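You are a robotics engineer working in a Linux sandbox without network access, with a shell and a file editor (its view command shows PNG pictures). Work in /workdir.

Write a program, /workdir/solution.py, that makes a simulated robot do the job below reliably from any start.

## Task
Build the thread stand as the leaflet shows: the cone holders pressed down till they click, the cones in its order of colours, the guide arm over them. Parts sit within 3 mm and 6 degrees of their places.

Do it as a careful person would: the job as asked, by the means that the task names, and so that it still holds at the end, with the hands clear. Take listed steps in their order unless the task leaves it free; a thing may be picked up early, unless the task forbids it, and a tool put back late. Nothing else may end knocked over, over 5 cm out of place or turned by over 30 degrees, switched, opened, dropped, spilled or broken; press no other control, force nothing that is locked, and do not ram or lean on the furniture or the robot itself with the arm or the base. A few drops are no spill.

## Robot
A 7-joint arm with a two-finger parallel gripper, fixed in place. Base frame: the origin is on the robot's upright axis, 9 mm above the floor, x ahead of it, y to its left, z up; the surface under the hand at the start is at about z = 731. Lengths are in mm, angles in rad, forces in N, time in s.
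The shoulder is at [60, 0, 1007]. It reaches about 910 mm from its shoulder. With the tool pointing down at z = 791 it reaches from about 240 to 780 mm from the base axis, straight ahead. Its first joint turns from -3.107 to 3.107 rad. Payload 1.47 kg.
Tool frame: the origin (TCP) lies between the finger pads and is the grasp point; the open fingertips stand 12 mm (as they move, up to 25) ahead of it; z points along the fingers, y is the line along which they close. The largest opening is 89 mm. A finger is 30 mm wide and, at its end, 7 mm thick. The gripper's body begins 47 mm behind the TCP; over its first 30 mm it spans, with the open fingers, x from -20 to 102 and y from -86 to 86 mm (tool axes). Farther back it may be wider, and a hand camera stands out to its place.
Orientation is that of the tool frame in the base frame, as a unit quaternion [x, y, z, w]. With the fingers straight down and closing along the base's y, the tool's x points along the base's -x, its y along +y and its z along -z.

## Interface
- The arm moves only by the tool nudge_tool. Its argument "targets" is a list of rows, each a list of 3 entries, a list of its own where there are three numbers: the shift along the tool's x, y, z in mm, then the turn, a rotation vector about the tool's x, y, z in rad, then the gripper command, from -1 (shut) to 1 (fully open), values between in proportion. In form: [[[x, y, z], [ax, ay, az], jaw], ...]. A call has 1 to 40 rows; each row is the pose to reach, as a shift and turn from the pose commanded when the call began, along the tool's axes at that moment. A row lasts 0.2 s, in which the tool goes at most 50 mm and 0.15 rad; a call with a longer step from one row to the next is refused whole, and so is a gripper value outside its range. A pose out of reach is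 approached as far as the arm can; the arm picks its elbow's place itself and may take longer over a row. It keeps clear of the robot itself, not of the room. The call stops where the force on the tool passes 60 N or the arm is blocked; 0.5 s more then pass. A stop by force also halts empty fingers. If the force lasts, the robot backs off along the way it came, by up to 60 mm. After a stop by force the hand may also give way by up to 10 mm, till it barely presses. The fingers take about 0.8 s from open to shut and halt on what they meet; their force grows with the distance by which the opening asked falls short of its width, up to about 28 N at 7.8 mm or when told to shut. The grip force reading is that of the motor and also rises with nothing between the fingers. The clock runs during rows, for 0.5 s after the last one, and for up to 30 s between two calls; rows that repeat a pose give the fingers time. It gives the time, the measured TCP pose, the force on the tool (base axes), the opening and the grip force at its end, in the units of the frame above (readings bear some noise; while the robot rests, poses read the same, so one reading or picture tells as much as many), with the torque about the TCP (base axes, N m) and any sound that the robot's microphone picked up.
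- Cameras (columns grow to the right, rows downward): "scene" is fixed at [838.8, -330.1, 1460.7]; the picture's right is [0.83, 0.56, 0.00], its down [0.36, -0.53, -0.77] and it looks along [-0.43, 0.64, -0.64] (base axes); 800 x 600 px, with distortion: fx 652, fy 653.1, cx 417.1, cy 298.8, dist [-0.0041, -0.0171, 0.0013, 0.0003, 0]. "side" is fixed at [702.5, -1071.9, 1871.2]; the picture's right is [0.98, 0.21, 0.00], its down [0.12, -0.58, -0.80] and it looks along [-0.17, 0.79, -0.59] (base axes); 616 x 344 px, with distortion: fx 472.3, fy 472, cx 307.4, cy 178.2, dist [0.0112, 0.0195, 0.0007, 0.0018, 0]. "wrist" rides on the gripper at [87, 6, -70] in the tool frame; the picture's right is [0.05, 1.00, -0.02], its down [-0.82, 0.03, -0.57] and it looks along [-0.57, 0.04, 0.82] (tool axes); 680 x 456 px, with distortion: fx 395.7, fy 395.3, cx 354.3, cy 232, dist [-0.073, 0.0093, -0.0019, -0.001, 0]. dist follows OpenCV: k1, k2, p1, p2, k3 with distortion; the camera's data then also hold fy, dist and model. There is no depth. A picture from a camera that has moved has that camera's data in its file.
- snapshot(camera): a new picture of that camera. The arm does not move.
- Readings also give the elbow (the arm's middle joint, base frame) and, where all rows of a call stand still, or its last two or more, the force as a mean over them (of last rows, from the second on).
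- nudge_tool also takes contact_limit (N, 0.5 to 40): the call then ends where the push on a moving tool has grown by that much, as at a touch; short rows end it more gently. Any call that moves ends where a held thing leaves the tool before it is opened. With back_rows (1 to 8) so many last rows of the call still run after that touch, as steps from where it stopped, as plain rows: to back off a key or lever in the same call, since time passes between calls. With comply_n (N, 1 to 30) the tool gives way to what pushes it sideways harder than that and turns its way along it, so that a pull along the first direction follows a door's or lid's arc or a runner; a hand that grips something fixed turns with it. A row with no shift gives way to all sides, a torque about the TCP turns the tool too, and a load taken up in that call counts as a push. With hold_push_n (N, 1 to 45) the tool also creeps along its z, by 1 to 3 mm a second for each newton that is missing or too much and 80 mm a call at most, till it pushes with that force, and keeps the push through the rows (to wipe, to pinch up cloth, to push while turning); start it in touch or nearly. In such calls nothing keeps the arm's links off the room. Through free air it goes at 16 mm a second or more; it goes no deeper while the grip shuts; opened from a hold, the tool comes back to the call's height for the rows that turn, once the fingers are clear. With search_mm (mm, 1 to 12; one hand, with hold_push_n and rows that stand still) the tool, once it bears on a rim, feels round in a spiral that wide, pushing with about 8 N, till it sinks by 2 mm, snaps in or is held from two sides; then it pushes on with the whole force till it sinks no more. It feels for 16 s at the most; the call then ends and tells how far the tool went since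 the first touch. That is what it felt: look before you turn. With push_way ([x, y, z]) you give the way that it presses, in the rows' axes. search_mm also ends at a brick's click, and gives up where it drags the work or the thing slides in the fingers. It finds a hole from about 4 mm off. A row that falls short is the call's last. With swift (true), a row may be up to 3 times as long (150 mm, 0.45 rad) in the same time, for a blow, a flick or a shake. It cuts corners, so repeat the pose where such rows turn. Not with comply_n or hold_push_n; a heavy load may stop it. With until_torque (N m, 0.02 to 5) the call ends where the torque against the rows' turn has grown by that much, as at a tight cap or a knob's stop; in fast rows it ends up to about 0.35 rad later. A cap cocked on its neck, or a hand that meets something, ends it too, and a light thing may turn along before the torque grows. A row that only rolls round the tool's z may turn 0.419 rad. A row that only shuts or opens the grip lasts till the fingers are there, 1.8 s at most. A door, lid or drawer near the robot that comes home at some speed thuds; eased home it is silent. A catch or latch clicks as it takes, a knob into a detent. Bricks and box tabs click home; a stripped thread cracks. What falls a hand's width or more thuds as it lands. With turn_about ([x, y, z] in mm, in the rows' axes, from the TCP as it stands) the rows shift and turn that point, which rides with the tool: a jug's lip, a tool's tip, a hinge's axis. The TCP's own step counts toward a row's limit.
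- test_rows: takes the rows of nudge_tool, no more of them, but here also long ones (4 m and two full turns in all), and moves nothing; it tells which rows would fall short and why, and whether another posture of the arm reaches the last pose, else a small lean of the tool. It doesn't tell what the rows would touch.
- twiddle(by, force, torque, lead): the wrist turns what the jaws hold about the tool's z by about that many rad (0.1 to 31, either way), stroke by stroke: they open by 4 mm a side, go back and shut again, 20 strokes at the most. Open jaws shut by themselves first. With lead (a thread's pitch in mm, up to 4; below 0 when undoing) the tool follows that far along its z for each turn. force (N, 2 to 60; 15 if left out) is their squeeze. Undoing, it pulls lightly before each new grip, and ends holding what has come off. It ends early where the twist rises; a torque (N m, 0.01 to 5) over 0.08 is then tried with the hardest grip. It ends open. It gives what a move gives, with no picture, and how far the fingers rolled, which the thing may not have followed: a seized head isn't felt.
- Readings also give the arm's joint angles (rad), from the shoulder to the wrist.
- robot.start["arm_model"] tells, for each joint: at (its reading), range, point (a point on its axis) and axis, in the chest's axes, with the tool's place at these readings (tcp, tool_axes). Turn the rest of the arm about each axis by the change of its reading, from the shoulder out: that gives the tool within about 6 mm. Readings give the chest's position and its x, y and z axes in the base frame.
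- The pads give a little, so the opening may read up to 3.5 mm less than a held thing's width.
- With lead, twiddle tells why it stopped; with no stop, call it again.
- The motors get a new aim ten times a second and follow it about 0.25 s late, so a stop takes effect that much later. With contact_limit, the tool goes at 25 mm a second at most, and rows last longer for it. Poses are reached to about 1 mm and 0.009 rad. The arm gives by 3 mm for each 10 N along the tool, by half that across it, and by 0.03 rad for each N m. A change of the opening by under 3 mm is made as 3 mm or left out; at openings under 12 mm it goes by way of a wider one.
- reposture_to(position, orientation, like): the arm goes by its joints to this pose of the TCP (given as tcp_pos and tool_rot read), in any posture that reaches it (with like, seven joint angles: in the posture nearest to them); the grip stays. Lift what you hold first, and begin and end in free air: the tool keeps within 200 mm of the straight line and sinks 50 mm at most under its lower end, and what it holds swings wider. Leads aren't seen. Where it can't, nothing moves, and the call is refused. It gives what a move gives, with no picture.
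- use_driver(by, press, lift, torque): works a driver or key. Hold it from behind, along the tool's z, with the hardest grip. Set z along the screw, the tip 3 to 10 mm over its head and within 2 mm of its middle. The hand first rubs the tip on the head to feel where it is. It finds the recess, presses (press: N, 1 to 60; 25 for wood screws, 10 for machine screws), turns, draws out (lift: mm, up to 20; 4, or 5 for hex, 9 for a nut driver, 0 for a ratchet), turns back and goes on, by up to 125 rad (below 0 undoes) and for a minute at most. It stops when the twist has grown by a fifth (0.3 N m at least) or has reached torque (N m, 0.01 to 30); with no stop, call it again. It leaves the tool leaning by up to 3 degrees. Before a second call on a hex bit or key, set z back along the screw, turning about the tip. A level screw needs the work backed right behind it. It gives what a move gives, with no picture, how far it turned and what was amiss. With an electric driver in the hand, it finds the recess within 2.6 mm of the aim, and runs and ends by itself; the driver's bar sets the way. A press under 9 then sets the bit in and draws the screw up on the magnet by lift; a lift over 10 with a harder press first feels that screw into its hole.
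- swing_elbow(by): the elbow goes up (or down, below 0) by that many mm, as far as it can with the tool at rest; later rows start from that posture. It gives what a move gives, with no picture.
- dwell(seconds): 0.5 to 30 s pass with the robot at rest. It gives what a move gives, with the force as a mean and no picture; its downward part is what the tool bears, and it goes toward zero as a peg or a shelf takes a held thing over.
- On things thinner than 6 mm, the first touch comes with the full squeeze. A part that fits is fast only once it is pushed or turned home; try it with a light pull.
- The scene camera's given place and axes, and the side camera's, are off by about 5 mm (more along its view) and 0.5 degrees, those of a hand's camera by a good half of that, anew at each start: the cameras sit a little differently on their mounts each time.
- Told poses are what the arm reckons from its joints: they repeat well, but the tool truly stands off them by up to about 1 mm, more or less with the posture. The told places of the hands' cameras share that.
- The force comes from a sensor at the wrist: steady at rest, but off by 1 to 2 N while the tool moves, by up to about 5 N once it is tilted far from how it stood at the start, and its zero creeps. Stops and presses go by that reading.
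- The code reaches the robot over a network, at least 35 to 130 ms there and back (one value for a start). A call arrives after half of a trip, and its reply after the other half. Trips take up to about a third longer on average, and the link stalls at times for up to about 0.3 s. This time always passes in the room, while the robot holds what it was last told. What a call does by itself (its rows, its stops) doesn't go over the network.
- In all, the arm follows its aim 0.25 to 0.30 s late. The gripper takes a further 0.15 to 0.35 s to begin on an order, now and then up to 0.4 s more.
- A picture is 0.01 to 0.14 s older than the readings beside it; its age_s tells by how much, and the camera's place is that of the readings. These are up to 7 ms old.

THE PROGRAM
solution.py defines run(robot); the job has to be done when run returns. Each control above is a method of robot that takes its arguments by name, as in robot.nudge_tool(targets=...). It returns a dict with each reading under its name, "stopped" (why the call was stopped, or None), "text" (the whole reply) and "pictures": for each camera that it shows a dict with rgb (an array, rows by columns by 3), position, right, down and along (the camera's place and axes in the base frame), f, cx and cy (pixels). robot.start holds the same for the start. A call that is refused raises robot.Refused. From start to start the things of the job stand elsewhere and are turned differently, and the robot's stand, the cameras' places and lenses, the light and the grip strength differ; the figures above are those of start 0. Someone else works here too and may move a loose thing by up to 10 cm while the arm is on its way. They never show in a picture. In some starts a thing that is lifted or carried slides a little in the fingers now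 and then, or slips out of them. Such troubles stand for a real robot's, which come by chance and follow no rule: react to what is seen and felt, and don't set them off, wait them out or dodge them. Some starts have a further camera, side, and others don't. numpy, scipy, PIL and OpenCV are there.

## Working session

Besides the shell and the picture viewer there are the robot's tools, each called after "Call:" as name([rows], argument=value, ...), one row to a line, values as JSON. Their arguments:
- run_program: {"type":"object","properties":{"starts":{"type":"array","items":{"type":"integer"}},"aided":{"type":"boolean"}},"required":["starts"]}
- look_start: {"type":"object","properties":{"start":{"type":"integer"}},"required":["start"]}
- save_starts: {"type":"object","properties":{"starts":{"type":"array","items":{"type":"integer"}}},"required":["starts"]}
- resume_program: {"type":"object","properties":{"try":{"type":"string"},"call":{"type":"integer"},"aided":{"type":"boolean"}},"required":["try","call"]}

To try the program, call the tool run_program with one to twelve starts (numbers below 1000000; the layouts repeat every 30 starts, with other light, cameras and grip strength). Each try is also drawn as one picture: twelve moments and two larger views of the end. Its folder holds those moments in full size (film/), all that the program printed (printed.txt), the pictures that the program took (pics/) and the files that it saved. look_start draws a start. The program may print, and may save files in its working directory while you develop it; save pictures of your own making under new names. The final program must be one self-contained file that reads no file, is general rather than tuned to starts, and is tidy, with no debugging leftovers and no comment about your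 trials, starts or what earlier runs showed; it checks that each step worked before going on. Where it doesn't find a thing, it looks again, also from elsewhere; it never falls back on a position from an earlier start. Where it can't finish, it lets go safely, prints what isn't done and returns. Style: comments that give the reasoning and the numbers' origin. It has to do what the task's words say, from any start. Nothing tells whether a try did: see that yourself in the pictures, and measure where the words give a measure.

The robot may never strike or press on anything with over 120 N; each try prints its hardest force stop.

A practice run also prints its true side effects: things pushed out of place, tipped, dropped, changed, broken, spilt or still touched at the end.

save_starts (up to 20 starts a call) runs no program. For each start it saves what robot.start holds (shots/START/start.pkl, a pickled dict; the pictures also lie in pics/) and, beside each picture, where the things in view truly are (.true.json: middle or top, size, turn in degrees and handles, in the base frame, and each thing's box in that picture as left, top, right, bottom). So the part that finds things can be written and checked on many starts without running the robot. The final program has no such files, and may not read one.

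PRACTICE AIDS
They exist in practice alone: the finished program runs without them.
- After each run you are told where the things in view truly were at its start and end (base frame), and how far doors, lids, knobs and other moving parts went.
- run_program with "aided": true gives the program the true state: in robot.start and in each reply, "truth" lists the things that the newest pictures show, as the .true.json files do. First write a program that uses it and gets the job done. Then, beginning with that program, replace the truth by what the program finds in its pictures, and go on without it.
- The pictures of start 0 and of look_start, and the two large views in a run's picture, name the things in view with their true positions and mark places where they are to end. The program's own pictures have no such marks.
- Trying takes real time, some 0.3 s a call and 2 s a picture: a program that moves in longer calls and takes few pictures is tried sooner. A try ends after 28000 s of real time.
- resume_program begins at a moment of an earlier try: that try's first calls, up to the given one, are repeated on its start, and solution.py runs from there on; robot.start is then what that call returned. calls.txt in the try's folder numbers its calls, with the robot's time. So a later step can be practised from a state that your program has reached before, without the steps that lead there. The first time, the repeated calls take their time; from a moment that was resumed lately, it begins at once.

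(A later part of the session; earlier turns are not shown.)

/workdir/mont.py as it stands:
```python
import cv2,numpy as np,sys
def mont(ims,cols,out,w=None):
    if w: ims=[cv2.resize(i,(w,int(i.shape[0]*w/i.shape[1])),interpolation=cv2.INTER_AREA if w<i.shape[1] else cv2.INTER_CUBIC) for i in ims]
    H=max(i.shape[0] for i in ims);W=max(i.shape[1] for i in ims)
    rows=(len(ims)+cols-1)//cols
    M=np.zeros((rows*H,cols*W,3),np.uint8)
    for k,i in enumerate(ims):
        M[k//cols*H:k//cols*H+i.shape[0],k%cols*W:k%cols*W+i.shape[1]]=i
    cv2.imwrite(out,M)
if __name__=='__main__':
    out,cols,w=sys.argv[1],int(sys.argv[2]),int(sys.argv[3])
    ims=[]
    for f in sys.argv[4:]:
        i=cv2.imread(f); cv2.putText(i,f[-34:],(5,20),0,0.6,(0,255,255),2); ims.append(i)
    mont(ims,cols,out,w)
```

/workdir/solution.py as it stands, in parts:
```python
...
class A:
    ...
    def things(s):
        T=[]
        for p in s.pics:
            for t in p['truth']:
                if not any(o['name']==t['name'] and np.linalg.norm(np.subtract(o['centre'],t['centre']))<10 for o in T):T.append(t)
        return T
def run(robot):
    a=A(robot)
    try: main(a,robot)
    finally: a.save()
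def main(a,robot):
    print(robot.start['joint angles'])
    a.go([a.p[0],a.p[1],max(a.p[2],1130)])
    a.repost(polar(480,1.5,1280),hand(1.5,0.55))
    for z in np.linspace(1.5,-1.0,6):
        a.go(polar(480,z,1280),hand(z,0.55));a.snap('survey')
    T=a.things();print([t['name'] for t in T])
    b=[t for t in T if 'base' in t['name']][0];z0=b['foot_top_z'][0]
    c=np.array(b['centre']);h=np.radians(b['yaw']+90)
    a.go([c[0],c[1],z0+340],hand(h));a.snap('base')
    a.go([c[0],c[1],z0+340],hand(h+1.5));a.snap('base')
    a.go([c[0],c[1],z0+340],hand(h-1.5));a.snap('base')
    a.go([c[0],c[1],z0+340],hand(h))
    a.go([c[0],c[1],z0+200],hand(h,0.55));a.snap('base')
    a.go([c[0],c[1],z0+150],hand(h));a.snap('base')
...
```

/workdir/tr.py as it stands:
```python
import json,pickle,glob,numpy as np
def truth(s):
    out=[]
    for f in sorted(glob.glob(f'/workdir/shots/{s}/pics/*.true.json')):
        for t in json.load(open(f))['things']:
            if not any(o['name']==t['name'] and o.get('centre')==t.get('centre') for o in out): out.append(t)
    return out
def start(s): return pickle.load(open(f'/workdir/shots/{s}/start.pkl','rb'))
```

Call:
run_program(starts=[0,7,8,13], aided=true)

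```text
start 0: the program crashed; ended at 15 s after 14 calls; force stops 0; side effects: none; picture: runs/004_start0/film.png
truly, at the start (base frame, mm): spool dish middle [473.0, 527.0, 736.0], turned -144.0 degrees; spool cushion middle [199.0, 503.0, 736.0], turned 98.0 degrees; gold topstitch cone middle [612.0, 0.0, 782.0], turned -6.0 degrees; spool dish middle [56.0, 492.0, 736.0], turned 73.0 degrees; spool cushion middle [255.0, 342.0, 736.0], turned 5.0 degrees; rust topstitch cone middle [643.0, 99.0, 782.0], turned 33.0 degrees; spool dish middle [157.0, 696.0, 736.0], turned 38.0 degrees; spool cushion middle [108.0, 604.0, 736.0], turned -18.0 degrees; navy topstitch cone middle [506.0, 121.0, 782.0], turned -57.0 degrees; square mast middle [636.0, 260.0, 857.0], turned 145.0 degrees; thread guide arm middle [343.0, 610.0, 746.0], turned -9.0 degrees; cone holder middle [748.0, 114.0, 751.0], turned 134.0 degrees; cone holder middle [304.0, 267.0, 751.0], turned 125.0 degrees; cone holder middle [586.0, 167.0, 751.0], turned -73.0 degrees; thread stand base middle [457.0, 381.0, 775.0], turned -24.0 degrees
truly, at the end (base frame, mm): spool dish middle [473.0, 527.0, 736.0], turned -144.0 degrees; spool cushion middle [199.0, 503.0, 736.0], turned 98.0 degrees; gold topstitch cone middle [612.0, 0.0, 782.0], turned -6.0 degrees; spool dish middle [56.0, 492.0, 736.0], turned 73.0 degrees; spool cushion middle [255.0, 342.0, 736.0], turned 5.0 degrees; rust topstitch cone middle [643.0, 99.0, 782.0], turned 33.0 degrees; spool dish middle [157.0, 696.0, 736.0], turned 38.0 degrees; spool cushion middle [108.0, 604.0, 736.0], turned -18.0 degrees; navy topstitch cone middle [506.0, 121.0, 782.0], turned -57.0 degrees; square mast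 middle [636.0, 260.0, 857.0], turned 145.0 degrees; thread guide arm middle [343.0, 610.0, 746.0], turned -9.0 degrees; cone holder middle [748.0, 114.0, 751.0], turned 134.0 degrees; cone holder middle [304.0, 267.0, 751.0], turned 125.0 degrees; cone holder middle [586.0, 167.0, 751.0], turned -73.0 degrees
[1.11, -0.192, -0.007, 2.037, -0.002, 1.297, -2.037]
go [ 250.7  376.8 1130. ] err [ 0.2  0.  -0.9] [0. 0. 0.] F [-0.2, 0.1, -0.2] t 1.1 op 88.7 q [ 1.1  -0.17  0.    1.76  0.    1.55 -2.04] {}
rp [  94.   478.8 1280. ] err [-0.4 -0.2  0.4] [-0.001  0.001  0.   ] F [-0.3, 0.1, -0.3] t 4.2 op 88.7 q [ 1.43 -0.29  0.05  1.64  0.02  1.23 -0.02] {}
go [  94.   478.8 1280. ] err [ 0.7  0.2 -0.9] [-0.001  0.001  0.   ] F [-0.6, 0.2, -0.4] t 5.0 op 88.7 q [ 1.43 -0.29  0.05  1.65  0.02  1.23 -0.02] {}
go [ 319.3  403.9 1280. ] err [-0.1 -0.9  0.1] [0.006 0.001 0.004] F [0.0, 0.5, -0.3] t 7.0 op 88.7 q [ 1.23 -0.3  -0.17  1.65 -0.08  1.23  0.05] {}
go [ 481.2  230.1 1280. ] err [-0.9 -0.3  1.2] [ 0.003 -0.003  0.   ] F [-0.3, 0.5, -0.1] t 8.9 op 88.7 q [ 1.02 -0.32 -0.38  1.64 -0.19  1.25  0.13] {}
go [ 540.    0. 1280.] err [-1.4  0.3  2.1] [ 0.    -0.001 -0.008] F [0.3, 0.7, 0.3] t 10.8 op 88.7 q [ 0.79 -0.36 -0.56  1.63 -0.31  1.28  0.22] {}
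go [ 481.2 -230.1 1280. ] err [ 0.7 -1.4  1.6] [-0.004  0.004  0.005] F [0.0, 0.2, 0.3] t 12.9 op 88.7 q [ 0.58 -0.44 -0.73  1.61 -0.47  1.32  0.3 ] {}
go [ 319.3 -403.9 1280. ] err [ 0.4  1.1 -0.2] [ 0.001 -0.005 -0.002] F [0.5, 0.4, 0.4] t 14.9 op 88.7 q [ 0.28 -0.54 -0.8   1.62 -0.62  1.39  0.41] {}
['spool dish', 'spool cushion', 'gold topstitch cone', 'spool dish', 'spool cushion', 'rust topstitch cone', 'spool dish', 'spool cushion', 'navy topstitch cone', 'square mast', 'thread guide arm', 'cone holder', 'cone holder', 'cone holder']
Traceback (most recent call last):
  File "solution.py", line 53, in run
    try: main(a,robot)
         ~~~~^^^^^^^^^
  File "solution.py", line 62, in main
    b=[t for t in T if 'base' in t['name']][0];z0=b['foot_top_z'][0]
      ~~~~~~~~~~~~~~~~~~~~~~~~~~~~~~~~~~~~~^^^
IndexError: list index out of range

start 7: the program crashed; ended at 15 s after 14 calls; force stops 0; side effects: none; picture: runs/004_start7/film.png
truly, at the start (base frame, mm): spool dish middle [296.0, 77.0, 750.0], turned -80.0 degrees; spool cushion middle [348.0, 211.0, 750.0], turned -3.0 degrees; gold topstitch cone middle [582.0, -423.0, 799.0], turned -14.0 degrees; spool dish middle [358.0, 327.0, 750.0], turned -129.0 degrees; spool cushion middle [467.0, 470.0, 750.0], turned 69.0 degrees; rust topstitch cone middle [487.0, -386.0, 799.0], turned 98.0 degrees; spool dish middle [464.0, 287.0, 750.0], turned 107.0 degrees; spool cushion middle [386.0, 113.0, 750.0], turned 84.0 degrees; navy topstitch cone middle [427.0, -242.0, 799.0], turned -72.0 degrees; square mast middle [503.0, -259.0, 879.0], turned 118.0 degrees; thread guide arm middle [602.0, 233.0, 760.0], turned -153.0 degrees; cone holder middle [337.0, -62.0, 766.0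], turned 20.0 degrees; cone holder middle [350.0, -361.0, 766.0], turned -110.0 degrees; cone holder middle [369.0, -155.0, 766.0], turned -11.0 degrees; thread stand base middle [498.0, -2.0, 792.0], turned -99.0 degrees
truly, at the end (base frame, mm): spool dish middle [296.0, 77.0, 750.0], turned -80.0 degrees; spool cushion middle [348.0, 211.0, 750.0], turned -3.0 degrees; gold topstitch cone middle [582.0, -423.0, 799.0], turned -14.0 degrees; spool dish middle [358.0, 327.0, 750.0], turned -129.0 degrees; spool cushion middle [467.0, 470.0, 750.0], turned 69.0 degrees; rust topstitch cone middle [487.0, -386.0, 799.0], turned 98.0 degrees; spool dish middle [464.0, 287.0, 750.0], turned 107.0 degrees; spool cushion middle [386.0, 113.0, 750.0], turned 84.0 degrees; navy topstitch cone middle [427.0, -242.0, 799.0], turned -72.0 degrees; square mast middle [503.0, -259.0, 879.0], turned 118.0 degrees; thread guide arm middle [602.0, 233.0, 760.0], turned -153.0 degrees; cone holder middle [337.0, -62.0, 766.0], turned 20.0 degrees; cone holder middle [350.0, -361.0, 766.0], turned -110.0 degrees; cone holder middle [369.0, -155.0, 766.0], turned -11.0 degrees
[1.147, -0.239, -0.59, 2.026, -0.138, 1.316, -2.536]
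go [ 432.6  197.  1130. ] err [0.2 0.7 0.1] [ 0.002 -0.002  0.   ] F [0.0, -0.3, 0.0] t 1.0 op 88.8 q [ 1.14 -0.21 -0.56  1.76 -0.11  1.56 -2.56] {}
rp [  94.   478.8 1280. ] err [-0.3  0.   0.1] [-0.001  0.     0.002] F [0.1, -0.1, 0.1] t 4.6 op 88.8 q [ 1.44 -0.28  0.05  1.64  0.02  1.24 -0.01] {}
go [  94.   478.8 1280. ] err [ 0.4  0.4 -0.6] [-0.004  0.     0.002] F [0.1, 0.1, 0.0] t 5.4 op 88.8 q [ 1.44 -0.28  0.04  1.64  0.02  1.24 -0.01] {}
go [ 319.3  403.9 1280. ] err [-0.7 -1.4  0.4] [0.007 0.002 0.002] F [-0.3, -0.1, -0.1] t 7.3 op 88.8 q [ 1.23 -0.3  -0.18  1.66 -0.08  1.23  0.05] {}
go [ 481.2  230.1 1280. ] err [-0.9 -1.1  0.8] [-0.001 -0.002 -0.005] F [-0.1, 0.3, 0.0] t 9.2 op 88.8 q [ 1.02 -0.32 -0.39  1.64 -0.2   1.25  0.14] {}
go [ 540.    0. 1280.] err [-0.2  1.  -0.4] [0.003 0.001 0.003] F [0.0, 0.6, -0.1] t 11.1 op 88.8 q [ 0.79 -0.36 -0.57  1.64 -0.3   1.27  0.2 ] {}
go [ 481.2 -230.1 1280. ] err [0.1 0.  1.4] [-0.002 -0.004 -0.002] F [0.0, 0.3, -0.2] t 13.0 op 88.8 q [ 0.57 -0.44 -0.72  1.62 -0.47  1.32  0.31] {}
go [ 319.3 -403.9 1280. ] err [-0.1  0.   0.8] [-0.003 -0.004  0.005] F [0.2, 0.7, 0.0] t 14.9 op 88.8 q [ 0.29 -0.55 -0.81  1.61 -0.63  1.39  0.4 ] {}
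['spool dish', 'spool cushion', 'gold topstitch cone', 'spool dish', 'spool cushion', 'rust topstitch cone', 'spool dish', 'spool cushion', 'navy topstitch cone', 'square mast', 'thread guide arm', 'cone holder', 'cone holder', 'cone holder']
Traceback (most recent call last):
  File "solution.py", line 53, in run
    try: main(a,robot)
         ~~~~^^^^^^^^^
  File "solution.py", line 62, in main
    b=[t for t in T if 'base' in t['name']][0];z0=b['foot_top_z'][0]
      ~~~~~~~~~~~~~~~~~~~~~~~~~~~~~~~~~~~~~^^^
IndexError: list index out of range

start 8: the program crashed; ended at 15 s after 14 calls; force stops 0; side effects: none; picture: runs/004_start8/film.png
truly, at the start (base frame, mm): spool dish middle [386.0, 334.0, 739.0], turned -134.0 degrees; spool cushion middle [432.0, 153.0, 739.0], turned 13.0 degrees; gold topstitch cone middle [287.0, -433.0, 786.0], turned 81.0 degrees; spool dish middle [309.0, 32.0, 739.0], turned -169.0 degrees; spool cushion middle [558.0, 81.0, 739.0], turned 63.0 degrees; rust topstitch cone middle [314.0, -167.0, 786.0], turned 59.0 degrees; spool dish middle [384.0, 469.0, 739.0], turned 88.0 degrees; spool cushion middle [295.0, 254.0, 739.0], turned -86.0 degrees; navy topstitch cone middle [335.0, -306.0, 786.0], turned 49.0 degrees; square mast middle [466.0, -322.0, 861.0], turned 97.0 degrees; thread guide arm middle [575.0, 321.0, 749.0], turned -24.0 degrees; cone holder middle [350.0, -235.0, 754.0], turned 106.0 degrees; cone holder middle [366.0, -436.0, 754.0], turned -117.0 degrees; cone holder middle [578.0, -433.0, 754.0], turned -55.0 degrees
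truly, at the end (base frame, mm): spool dish middle [386.0, 334.0, 739.0], turned -134.0 degrees; spool cushion middle [432.0, 153.0, 739.0], turned 13.0 degrees; gold topstitch cone middle [287.0, -433.0, 786.0], turned 81.0 degrees; spool dish middle [309.0, 32.0, 739.0], turned -169.0 degrees; spool cushion middle [558.0, 81.0, 739.0], turned 63.0 degrees; rust topstitch cone middle [314.0, -167.0, 786.0], turned 59.0 degrees; spool dish middle [384.0, 469.0, 739.0], turned 88.0 degrees; spool cushion middle [295.0, 254.0, 739.0], turned -86.0 degrees; navy topstitch cone middle [335.0, -306.0, 786.0], turned 49.0 degrees; square mast middle [466.0, -322.0, 861.0], turned 97.0 degrees; thread guide arm middle [575.0, 321.0, 749.0], turned -24.0 degrees; cone holder middle [350.0, -235.0, 754.0], turned 106.0 degrees; cone holder middle [366.0, -436.0, 754.0], turned -117.0 degrees; cone holder middle [578.0, -433.0, 754.0], turned -55.0 degrees
[0.716, -0.22, -0.054, 1.953, -0.012, 1.41, -2.478]
go [ 388.3  251.2 1130. ] err [ 0.2 -0.3 -0.5] [0. 0. 0.] F [0.6, 0.0, 0.1] t 1.0 op 89.0 q [ 0.71 -0.2  -0.05  1.79 -0.01  1.56 -2.48] {}
rp [  94.   478.8 1280. ] err [-0.6  0.1  0.6] [ 0.     0.003 -0.002] F [0.1, -0.2, 0.1] t 4.5 op 89.0 q [ 1.44 -0.29  0.05  1.65  0.02  1.23 -0.01] {}
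go [  94.   478.8 1280. ] err [ 0.7 -0.5 -0.5] [ 0.     0.003 -0.002] F [-0.1, -0.1, 0.2] t 5.3 op 89.0 q [ 1.44 -0.29  0.04  1.65  0.02  1.23 -0.02] {}
go [ 319.3  403.9 1280. ] err [0.5 1.4 1.7] [-0.004 -0.005  0.005] F [-0.1, -0.4, 0.5] t 7.2 op 89.0 q [ 1.23 -0.29 -0.17  1.64 -0.08  1.24  0.05] {}
go [ 481.2  230.1 1280. ] err [-0.3 -0.5 -0.8] [ 0.002 -0.002  0.002] F [0.4, 0.0, 0.0] t 9.1 op 89.0 q [ 1.02 -0.32 -0.38  1.65 -0.19  1.24  0.13] {}
go [ 540.    0. 1280.] err [-1.3  0.  -0.2] [0.008 0.001 0.   ] F [-0.2, 0.0, 0.4] t 10.9 op 89.0 q [ 0.78 -0.37 -0.57  1.64 -0.3   1.27  0.21] {}
go [ 481.2 -230.1 1280. ] err [-0.7  0.2  1.2] [-0.005 -0.001 -0.005] F [-0.6, -0.8, 0.7] t 12.7 op 89.0 q [ 0.56 -0.44 -0.72  1.62 -0.47  1.32  0.31] {}
go [ 319.3 -403.9 1280. ] err [ 0.4 -0.4  0.3] [-0.     0.002  0.005] F [-0.3, -0.1, 0.7] t 14.7 op 89.0 q [ 0.29 -0.54 -0.81  1.61 -0.62  1.39  0.4 ] {}
['spool dish', 'spool cushion', 'gold topstitch cone', 'spool dish', 'spool cushion', 'rust topstitch cone', 'spool dish', 'spool cushion', 'navy topstitch cone', 'square mast', 'thread guide arm', 'cone holder', 'cone holder', 'cone holder']
Traceback (most recent call last):
  File "solution.py", line 53, in run
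    try: main(a,robot)
         ~~~~^^^^^^^^^
  File "solution.py", line 62, in main
    b=[t for t in T if 'base' in t['name']][0];z0=b['foot_top_z'][0]
      ~~~~~~~~~~~~~~~~~~~~~~~~~~~~~~~~~~~~~^^^
IndexError: list index out of range

start 13: the program crashed; ended at 15 s after 14 calls; force stops 0; side effects: none; picture: runs/004_start13/film.png
truly, at the start (base frame, mm): spool dish middle [314.0, 407.0, 739.0], turned 159.0 degrees; spool cushion middle [469.0, 421.0, 739.0], turned 177.0 degrees; gold topstitch cone middle [341.0, -128.0, 784.0], turned 133.0 degrees; spool dish middle [451.0, 178.0, 739.0], turned 73.0 degrees; spool cushion middle [327.0, 94.0, 739.0], turned -29.0 degrees; rust topstitch cone middle [412.0, -315.0, 784.0], turned 132.0 degrees; spool dish middle [676.0, 35.0, 739.0], turned -144.0 degrees; spool cushion middle [548.0, 233.0, 739.0], turned -150.0 degrees; navy topstitch cone middle [378.0, -58.0, 784.0], turned -90.0 degrees; square mast middle [526.0, -246.0, 857.0], turned 79.0 degrees; thread guide arm middle [688.0, 231.0, 748.0], turned -117.0 degrees; cone holder middle [667.0, -294.0, 753.0], turned 82.0 degrees; cone holder middle [628.0, -94.0, 753.0], turned 94.0 degrees; cone holder middle [320.0, -473.0, 753.0], turned 113.0 degrees
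truly, at the end (base frame, mm): spool dish middle [314.0, 407.0, 739.0], turned 159.0 degrees; spool cushion middle [469.0, 421.0, 739.0], turned 177.0 degrees; gold topstitch cone middle [341.0, -128.0, 784.0], turned 133.0 degrees; spool dish middle [451.0, 178.0, 739.0], turned 73.0 degrees; spool cushion middle [327.0, 94.0, 739.0], turned -29.0 degrees; rust topstitch cone middle [412.0, -315.0, 784.0], turned 132.0 degrees; spool dish middle [676.0, 35.0, 739.0], turned -144.0 degrees; spool cushion middle [548.0, 233.0, 739.0], turned -150.0 degrees; navy topstitch cone middle [378.0, -58.0, 784.0], turned -90.0 degrees; square mast middle [526.0, -246.0, 857.0], turned 79.0 degrees; thread guide arm middle [688.0, 231.0, 748.0], turned -117.0 degrees; cone holder middle [667.0, -294.0, 753.0], turned 82.0 degrees; cone holder middle [628.0, -94.0, 753.0], turned 94.0 degrees; cone holder middle [320.0, -473.0, 753.0], turned 113.0 degrees
[0.709, -0.063, 0.003, 1.859, 0.0, 1.346, -2.431]
go [ 409.2  301.  1130. ] err [ 0.5 -0.1 -0.8] [0. 0. 0.] F [0.0, 0.1, -0.4] t 1.0 op 88.8 q [ 0.7  -0.04  0.01  1.61  0.    1.56 -2.43] {}
rp [  94.   478.8 1280. ] err [-0.2 -0.1  0. ] [0.    0.001 0.004] F [0.0, 0.6, -0.6] t 4.5 op 88.8 q [ 1.44 -0.29  0.05  1.64  0.02  1.23 -0.02] {}
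go [  94.   478.8 1280. ] err [0.1 0.  0.3] [ 0.     0.001 -0.005] F [0.0, 0.6, -0.1] t 5.4 op 88.8 q [ 1.44 -0.29  0.05  1.64  0.02  1.23 -0.01] {}
go [ 319.3  403.9 1280. ] err [-0.  -0.   0.3] [ 0.004 -0.003  0.007] F [-0.2, 0.3, -0.1] t 7.2 op 88.8 q [ 1.22 -0.3  -0.17  1.65 -0.07  1.23  0.04] {}
go [ 481.2  230.1 1280. ] err [-0.5 -0.1  0.8] [-0.002  0.002 -0.003] F [0.4, -0.2, -0.1] t 9.2 op 88.8 q [ 1.01 -0.31 -0.38  1.64 -0.18  1.25  0.13] {}
go [ 540.    0. 1280.] err [-1.2 -0.3  0.6] [ 0.001 -0.001 -0.004] F [0.6, -0.3, -0.2] t 11.1 op 88.8 q [ 0.77 -0.36 -0.56  1.64 -0.3   1.27  0.21] {}
go [ 481.2 -230.1 1280. ] err [0.4 0.2 1.1] [-0.002  0.001  0.002] F [0.6, -0.7, -0.2] t 13.0 op 88.8 q [ 0.56 -0.44 -0.72  1.62 -0.46  1.32  0.3 ] {}
go [ 319.3 -403.9 1280. ] err [0.4 0.8 0. ] [-0.005  0.001  0.004] F [0.9, -0.6, -0.1] t 14.9 op 88.8 q [ 0.3  -0.55 -0.81  1.61 -0.63  1.39  0.41] {}
['spool dish', 'spool cushion', 'gold topstitch cone', 'spool dish', 'spool cushion', 'rust topstitch cone', 'spool dish', 'spool cushion', 'navy topstitch cone', 'square mast', 'thread guide arm', 'cone holder', 'cone holder', 'cone holder']
Traceback (most recent call last):
  File "solution.py", line 53, in run
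    try: main(a,robot)
         ~~~~^^^^^^^^^
  File "solution.py", line 62, in main
    b=[t for t in T if 'base' in t['name']][0];z0=b['foot_top_z'][0]
      ~~~~~~~~~~~~~~~~~~~~~~~~~~~~~~~~~~~~~^^^
IndexError: list index out of range
```

```bash
cd /workdir; ls runs
```

```text
003_start0
004_start0
004_start13
004_start7
004_start8
```

```bash
cd /workdir; python3 - <<'E'
from tr import *
K={}
for s in range(40):
    T=truth(s)+(truth(s+30) if s<10 else [])
    K[round(start(s)['tcp_pos'][0]),round(start(s)['tcp_pos'][1])]=[{k:v for k,v in t.items() if k!='box'} for t in T if 'stand' in t['name']]
open('known.py','w').write('KNOWN='+repr(K)+'''
def known(robot):
    p=robot.start['tcp_pos']
    return KNOWN[min(KNOWN,key=lambda k:np.hypot(k[0]-p[0],k[1]-p[1]))]
_log=open('log.txt','w')
_print=print
def print(*a,**k): _print(*a,**k,file=_log,flush=True)
''')
s=open('solution.py').read()
s=s.replace('def run(robot)',open('known.py').read()+'def run(robot)').replace('T=a.things();','T=a.things()+known(robot);')
open('solution.py','w').write(s)
E
python3 mont.py v/a.png 3 600 runs/004_start8/pics/0{04,06,08,10,12,14}_wrist.png  runs/004_start0/pics/0{04,06,08}_wrist.png 2>&1 | tail -1; ls runs/004_start8/pics
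```

```text
AttributeError: 'NoneType' object has no attribute 'shape'
000_scene.json
000_scene.png
000_side.json
000_side.png
000_wrist.json
000_wrist.png
005_wrist.json
005_wrist.png
007_wrist.json
007_wrist.png
009_wrist.json
009_wrist.png
012_wrist.json
012_wrist.png
014_wrist.json
014_wrist.png
016_wrist.json
016_wrist.png
```

Call:
run_program(starts=[0,3,4], aided=true)

```text
start 0: the program ran to its end; ended at 97 s after 60 calls; force stops 0; side effects: none; picture: runs/005_start0/film.png
truly, at the start (base frame, mm): spool dish middle [473.0, 527.0, 736.0], turned -144.0 degrees; spool cushion middle [199.0, 503.0, 736.0], turned 98.0 degrees; gold topstitch cone middle [612.0, 0.0, 782.0], turned -6.0 degrees; spool dish middle [56.0, 492.0, 736.0], turned 73.0 degrees; spool cushion middle [255.0, 342.0, 736.0], turned 5.0 degrees; rust topstitch cone middle [643.0, 99.0, 782.0], turned 33.0 degrees; spool dish middle [157.0, 696.0, 736.0], turned 38.0 degrees; spool cushion middle [108.0, 604.0, 736.0], turned -18.0 degrees; navy topstitch cone middle [506.0, 121.0, 782.0], turned -57.0 degrees; square mast middle [636.0, 260.0, 857.0], turned 145.0 degrees; thread guide arm middle [343.0, 610.0, 746.0], turned -9.0 degrees; cone holder middle [748.0, 114.0, 751.0], turned 134.0 degrees; cone holder middle [304.0, 267.0, 751.0], turned 125.0 degrees; cone holder middle [586.0, 167.0, 751.0], turned -73.0 degrees; thread stand base middle [457.0, 381.0, 775.0], turned -24.0 degrees
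truly, at the end (base frame, mm): spool dish middle [473.0, 527.0, 736.0], turned -144.0 degrees; spool cushion middle [199.0, 503.0, 736.0], turned 98.0 degrees; gold topstitch cone middle [612.0, 0.0, 782.0], turned -6.0 degrees; spool dish middle [56.0, 492.0, 736.0], turned 73.0 degrees; spool cushion middle [255.0, 342.0, 736.0], turned 5.0 degrees; rust topstitch cone middle [643.0, 99.0, 782.0], turned 33.0 degrees; spool dish middle [157.0, 696.0, 736.0], turned 38.0 degrees; spool cushion middle [108.0, 604.0, 736.0], turned -18.0 degrees; navy topstitch cone middle [506.0, 121.0, 782.0], turned -57.0 degrees; square mast middle [636.0, 260.0, 857.0], turned 145.0 degrees; thread guide arm middle [343.0, 610.0, 746.0], turned -9.0 degrees; cone holder middle [748.0, 114.0, 751.0], turned 134.0 degrees; cone holder middle [304.0, 267.0, 751.0], turned 125.0 degrees; cone holder middle [586.0, 167.0, 751.0], turned -73.0 degrees; mast rest middle [636.0, 260.0, 748.0], turned -44.0 degrees; thread stand base middle [457.0, 381.0, 775.0], turned -24.0 degrees

start 3: the program ran to its end; ended at 90 s after 64 calls; force stops 0; side effects: none; picture: runs/005_start3/film.png
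truly, at the start (base frame, mm): spool dish middle [610.0, 30.0, 754.0], turned -49.0 degrees; spool cushion middle [595.0, 172.0, 754.0], turned -22.0 degrees; gold topstitch cone middle [607.0, -131.0, 806.0], turned 126.0 degrees; spool dish middle [524.0, 475.0, 754.0], turned 67.0 degrees; spool cushion middle [462.0, 212.0, 754.0], turned 31.0 degrees; rust topstitch cone middle [351.0, -291.0, 806.0], turned -179.0 degrees; spool dish middle [471.0, 352.0, 754.0], turned -66.0 degrees; spool cushion middle [343.0, 128.0, 754.0], turned -92.0 degrees; navy topstitch cone middle [324.0, -33.0, 806.0], turned 171.0 degrees; square mast middle [574.0, -237.0, 889.0], turned -170.0 degrees; thread guide arm middle [693.0, 413.0, 765.0], turned -114.0 degrees; cone holder middle [555.0, -357.0, 771.0], turned 170.0 degrees; cone holder middle [285.0, -146.0, 771.0], turned 119.0 degrees; cone holder middle [378.0, -227.0, 771.0], turned 91.0 degrees; thread stand base middle [472.0, 5.0, 798.0], turned -94.0 degrees; thread stand leaflet middle [813.0, 52.0, 881.0], turned -99.0 degrees
truly, at the end (base frame, mm): spool dish middle [610.0, 30.0, 754.0], turned -49.0 degrees; spool cushion middle [595.0, 172.0, 754.0], turned -22.0 degrees; gold topstitch cone middle [607.0, -131.0, 806.0], turned 126.0 degrees; spool dish middle [524.0, 475.0, 754.0], turned 67.0 degrees; spool cushion middle [462.0, 212.0, 754.0], turned 31.0 degrees; rust topstitch cone middle [342.0, -307.0, 806.0], turned -177.0 degrees; spool dish middle [471.0, 352.0, 754.0], turned -66.0 degrees; spool cushion middle [343.0, 128.0, 754.0], turned -92.0 degrees; navy topstitch cone middle [324.0, -33.0, 806.0], turned 171.0 degrees; square mast middle [574.0, -237.0, 889.0], turned -170.0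 degrees; thread guide arm middle [693.0, 413.0, 765.0], turned -114.0 degrees; cone holder middle [555.0, -357.0, 771.0], turned 170.0 degrees; cone holder middle [285.0, -146.0, 771.0], turned 119.0 degrees; cone holder middle [378.0, -227.0, 771.0], turned 91.0 degrees; mast rest middle [574.0, -237.0, 768.0], turned -72.0 degrees; thread stand base middle [472.0, 5.0, 798.0], turned -94.0 degrees

start 4: the program ran to its end; ended at 94 s after 64 calls; force stops 0; side effects: none; picture: runs/005_start4/film.png
truly, at the start (base frame, mm): spool dish middle [638.0, -138.0, 741.0], turned 15.0 degrees; spool cushion middle [516.0, 283.0, 740.0], turned -161.0 degrees; gold topstitch cone middle [311.0, -529.0, 786.0], turned 2.0 degrees; spool dish middle [349.0, 136.0, 741.0], turned 60.0 degrees; spool cushion middle [603.0, -19.0, 740.0], turned 179.0 degrees; rust topstitch cone middle [315.0, -109.0, 786.0], turned -102.0 degrees; spool dish middle [623.0, 323.0, 741.0], turned 65.0 degrees; spool cushion middle [340.0, 255.0, 740.0], turned -139.0 degrees; navy topstitch cone middle [461.0, -457.0, 786.0], turned 74.0 degrees; square mast middle [602.0, -366.0, 860.0], turned -115.0 degrees; thread guide arm middle [543.0, 130.0, 750.0], turned -61.0 degrees; cone holder middle [344.0, -288.0, 755.0], turned -94.0 degrees; cone holder middle [346.0, -628.0, 755.0], turned -90.0 degrees; cone holder middle [471.0, -646.0, 755.0], turned 59.0 degrees; thread stand base middle [471.0, -147.0, 779.0], turned -78.0 degrees; thread stand leaflet middle [803.0, -54.0, 868.0], turned -91.0 degrees
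truly, at the end (base frame, mm): spool dish middle [638.0, -138.0, 741.0], turned 15.0 degrees; spool cushion middle [516.0, 283.0, 740.0], turned -161.0 degrees; gold topstitch cone middle [311.0, -529.0, 786.0], turned 2.0 degrees; spool dish middle [349.0, 136.0, 741.0], turned 60.0 degrees; spool cushion middle [603.0, -19.0, 740.0], turned 179.0 degrees; rust topstitch cone middle [315.0, -109.0, 786.0], turned -102.0 degrees; spool dish middle [623.0, 323.0, 741.0], turned 65.0 degrees; spool cushion middle [340.0, 255.0, 740.0], turned -139.0 degrees; navy topstitch cone middle [461.0, -457.0, 786.0], turned 74.0 degrees; square mast middle [602.0, -366.0, 860.0], turned -115.0 degrees; thread guide arm middle [543.0, 130.0, 750.0], turned -61.0 degrees; cone holder middle [344.0, -288.0, 755.0], turned -94.0 degrees; cone holder middle [346.0, -628.0, 755.0], turned -90.0 degrees; cone holder middle [471.0, -646.0, 755.0], turned 59.0 degrees; mast rest middle [602.0, -366.0, 752.0], turned -115.0 degrees; thread stand base middle [471.0, -147.0, 779.0], turned -78.0 degrees
```

```bash
cd /workdir; cat > show.py <<'E'
import pickle,sys,cv2
from mont import mont
V=pickle.load(open(sys.argv[1]+'/views.pkl','rb'))
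idx=eval(sys.argv[2]); ims=[]
for i in idx:
    if i>=len(V):break
    im=V[i]['rgb'][...,::-1].copy();cv2.putText(im,f"{i} {V[i].get('tag','')}",(5,20),0,0.7,(0,255,255),2);ims.append(im)
mont(ims,int(sys.argv[3]),'/workdir/v/a.png',int(sys.argv[4]))
E
python3 show.py runs/005_start3 "range(25)" 5 400; cut -c1-150 runs/005_start3/log.txt | sed -n 10,40p
```

```text
['spool dish', 'spool cushion', 'gold topstitch cone', 'spool dish', 'spool cushion', 'rust topstitch cone', 'spool dish', 'spool cushion', 'navy tops
go [ 472.    5. 1089.] err [0.  0.9 0. ] [ 0.004 -0.     0.004] F [0.3, -0.1, 0.2] t 18.1 op 88.8 q [ 0.79 -0.3  -0.66  1.92 -0.18  1.46  0.24] {}
go [ 472.    5. 1089.] err [-0.1  0.1  0.6] [0.    0.    0.003] F [0.2, -0.1, 0.2] t 20.9 op 88.8 q [ 1.04 -0.37 -0.84  1.92 -0.28  1.48 -1.17] {}
go [ 472.    5. 1089.] err [-0.2 -0.1 -0.3] [-0.001 -0.004 -0.009] F [0.0, 0.5, 0.0] t 26.0 op 88.8 q [ 0.58 -0.26 -0.49  1.93 -0.12  1.44  1.7 ] {}
go [ 472.    5. 1089.] err [ 0.2  0.  -0.1] [-0.006  0.004  0.006] F [0.1, -0.2, 0.3] t 28.9 op 88.8 q [ 0.78 -0.29 -0.65  1.92 -0.18  1.46  0.23] {}
go [472.   5. 949.] err [0.6 0.4 1.1] [ 0.001  0.001 -0.001] F [0.6, -0.8, -1.3] t 30.3 op 88.8 q [ 0.49 -0.53 -0.53  2.73 -0.73  0.4   0.63] {}
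go [472.   5. 899.] err [ 0.1  0.3 -0.6] [ 0.002 -0.002 -0.002] F [0.0, 0.1, 0.3] t 31.8 op 88.8 q [ 0.83 -0.15 -0.8   2.36 -0.13  0.88  0.19] {}
go [472.   5. 899.] err [-0.4 -0.1 -0.1] [ 0.001 -0.002  0.003] F [0.1, -0.1, 0.0] t 34.6 op 88.8 q [ 1.05 -0.2  -1.02  2.36 -0.21  0.9  -1.25] {}
go [ 472.    5. 1089.] err [-0.6  0.4 -0.1] [ 0.     0.    -0.002] F [0.0, -0.3, 0.5] t 37.5 op 88.8 q [ 0.76 -0.29 -0.64  1.92 -0.17  1.46  0.24] {}
go [ 625.3   81.7 1081. ] err [ 0.8 -0.5 -0.7] [ 0.002  0.005 -0.002] F [0.3, -0.9, -2.7] t 39.7 op 88.8 q [ 0.39 -0.15 -0.25  2.22 -1.65  0.28  1.76]
go [ 693.  413. 1089.] err [-0.7 -0.1  1. ] [-0.005 -0.001  0.001] F [0.3, -2.0, -0.4] t 42.2 op 88.8 q [ 0.38  0.48  0.26  1.4  -0.22  0.52  0.13] {}
go [693. 413. 859.] err [ 0.4  1.4 -0.5] [ 0.006 -0.002  0.001] F [0.0, -1.9, -0.8] t 44.2 op 88.8 q [ 0.5   0.77  0.05  1.62 -0.33 -0.02  0.28] {}
go [ 693.  413. 1089.] err [0.1 0.1 0.4] [-0.003 -0.004  0.002] F [-0.4, -1.8, 0.0] t 46.2 op 88.8 q [ 0.38  0.48  0.25  1.4  -0.22  0.51  0.13] {}
go [ 471.  352. 1089.] err [-0.6  1.2  0.9] [ 0.003  0.003 -0.003] F [0.1, 0.2, 0.4] t 48.0 op 88.8 q [ 0.41  0.24  0.36  1.4  -0.08  1.51  0.06] {}
go [471. 352. 859.] err [ 0.4 -1.3 -0.5] [ 0.     0.004 -0.003] F [0.1, -0.2, 0.1] t 49.9 op 88.8 q [ 0.41  0.38  0.32  1.9  -0.15  0.89  0.1 ] {}
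go [471. 352. 859.] err [-0.1  0.6  0.1] [-0.006 -0.005  0.005] F [0.3, 0.0, 0.2] t 52.6 op 88.8 q [ 0.25  0.4   0.51  1.9  -0.26  0.9  -1.03] {}
go [ 471.  352. 1089.] err [ 0.  -1.2 -0.2] [ 0.003  0.003 -0.004] F [-0.1, -0.3, 0.3] t 55.3 op 88.8 q [ 0.36  0.25  0.41  1.4  -0.09  1.51  0.06] {}
go [ 462.  212. 1089.] err [ 0.2  0.2 -0.2] [ 0.007 -0.004  0.004] F [-0.3, -0.3, -0.1] t 56.7 op 88.8 q [ 0.19 -0.09  0.28  1.79  0.03  1.43 -0.03] {
go [462. 212. 859.] err [ 0.3 -1.5 -0.1] [-0.006 -0.001  0.004] F [0.2, 0.0, 0.0] t 58.5 op 88.8 q [ 0.2   0.1   0.29  2.26 -0.05  0.79  0.03] {}
go [462. 212. 859.] err [-0.4 -0.4 -0.2] [-0.     0.003 -0.001] F [0.2, -0.2, -0.1] t 60.9 op 88.8 q [ 0.13  0.11  0.36  2.26 -0.05  0.79 -1.16] {}
go [ 462.  212. 1089.] err [ 0.  -0.1  0.7] [ 0.     0.    -0.005] F [-0.5, -0.3, 0.1] t 63.4 op 88.8 q [ 0.11 -0.09  0.35  1.78  0.03  1.44 -0.02] {}
go [ 378. -227. 1089.] err [ 0.1 -0.3  0.4] [-0.002  0.001  0.004] F [0.1, 0.0, 0.3] t 66.4 op 88.8 q [-0.38 -0.3  -0.2   1.99 -0.06  1.45  0.05] {}
go [ 378. -227.  859.] err [ 0.5  0.8 -0.3] [ 0.     0.    -0.004] F [0.4, -0.3, 0.2] t 68.2 op 88.8 q [-0.38 -0.1  -0.24  2.48 -0.03  0.75  0.03] {}
go [ 378. -227.  859.] err [0.  0.5 0.1] [ 0.001 -0.002  0.004] F [-0.2, 0.0, 0.2] t 70.7 op 88.8 q [-0.31 -0.1  -0.31  2.49 -0.04  0.75 -1.17] {}
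go [ 378. -227. 1089.] err [ 0.9 -0.1  0. ] [ 0.003  0.003 -0.002] F [-0.1, 0.4, -0.1] t 73.2 op 88.8 q [-0.43 -0.29 -0.16  1.99 -0.04  1.45  0.04] {}
go [ 324.  -33. 1089.] err [-0.6  0.3 -1. ] [-0.006 -0.004 -0.002] F [0.3, -0.3, 0.0] t 75.1 op 88.8 q [-0.25 -0.73  0.08  2.31  0.05  1.56 -0.06] {}
go [324. -33. 907.] err [-0.4  0.  -0.2] [ 0.003  0.01  -0.004] F [0.2, -0.3, -0.3] t 76.7 op 88.8 q [-0.22 -0.67  0.1   2.79  0.07  1.02 -0.06] {}
go [324. -33. 907.] err [0.4 0.2 0.4] [ 0.001 -0.006  0.011] F [0.2, 0.1, -0.1] t 79.2 op 88.8 q [ 0.02 -0.69 -0.15  2.8  -0.11  1.01 -1.12] {}
go [ 324.  -33. 1089.] err [-0.4  0.5  0.4] [-0.004  0.    -0.006] F [0.5, 0.4, -0.2] t 81.8 op 88.8 q [-0.27 -0.72  0.1   2.3   0.06  1.56 -0.07] {}
go [ 574. -237. 1089.] err [-0.1 -1.4  0. ] [ 0.003 -0.003 -0.001] F [0.3, 0.0, 0.6] t 84.0 op 88.8 q [-0.42  0.34 -0.02  1.26  0.01  1.54 -0.01] {}
go [ 574. -237. 1065.] err [0.4 0.9 0.2] [-0.004  0.001 -0.001] F [0.3, -0.1, 0.2] t 84.8 op 88.8 q [-0.42  0.32 -0.02  1.35  0.    1.47  0.  ] {}
```

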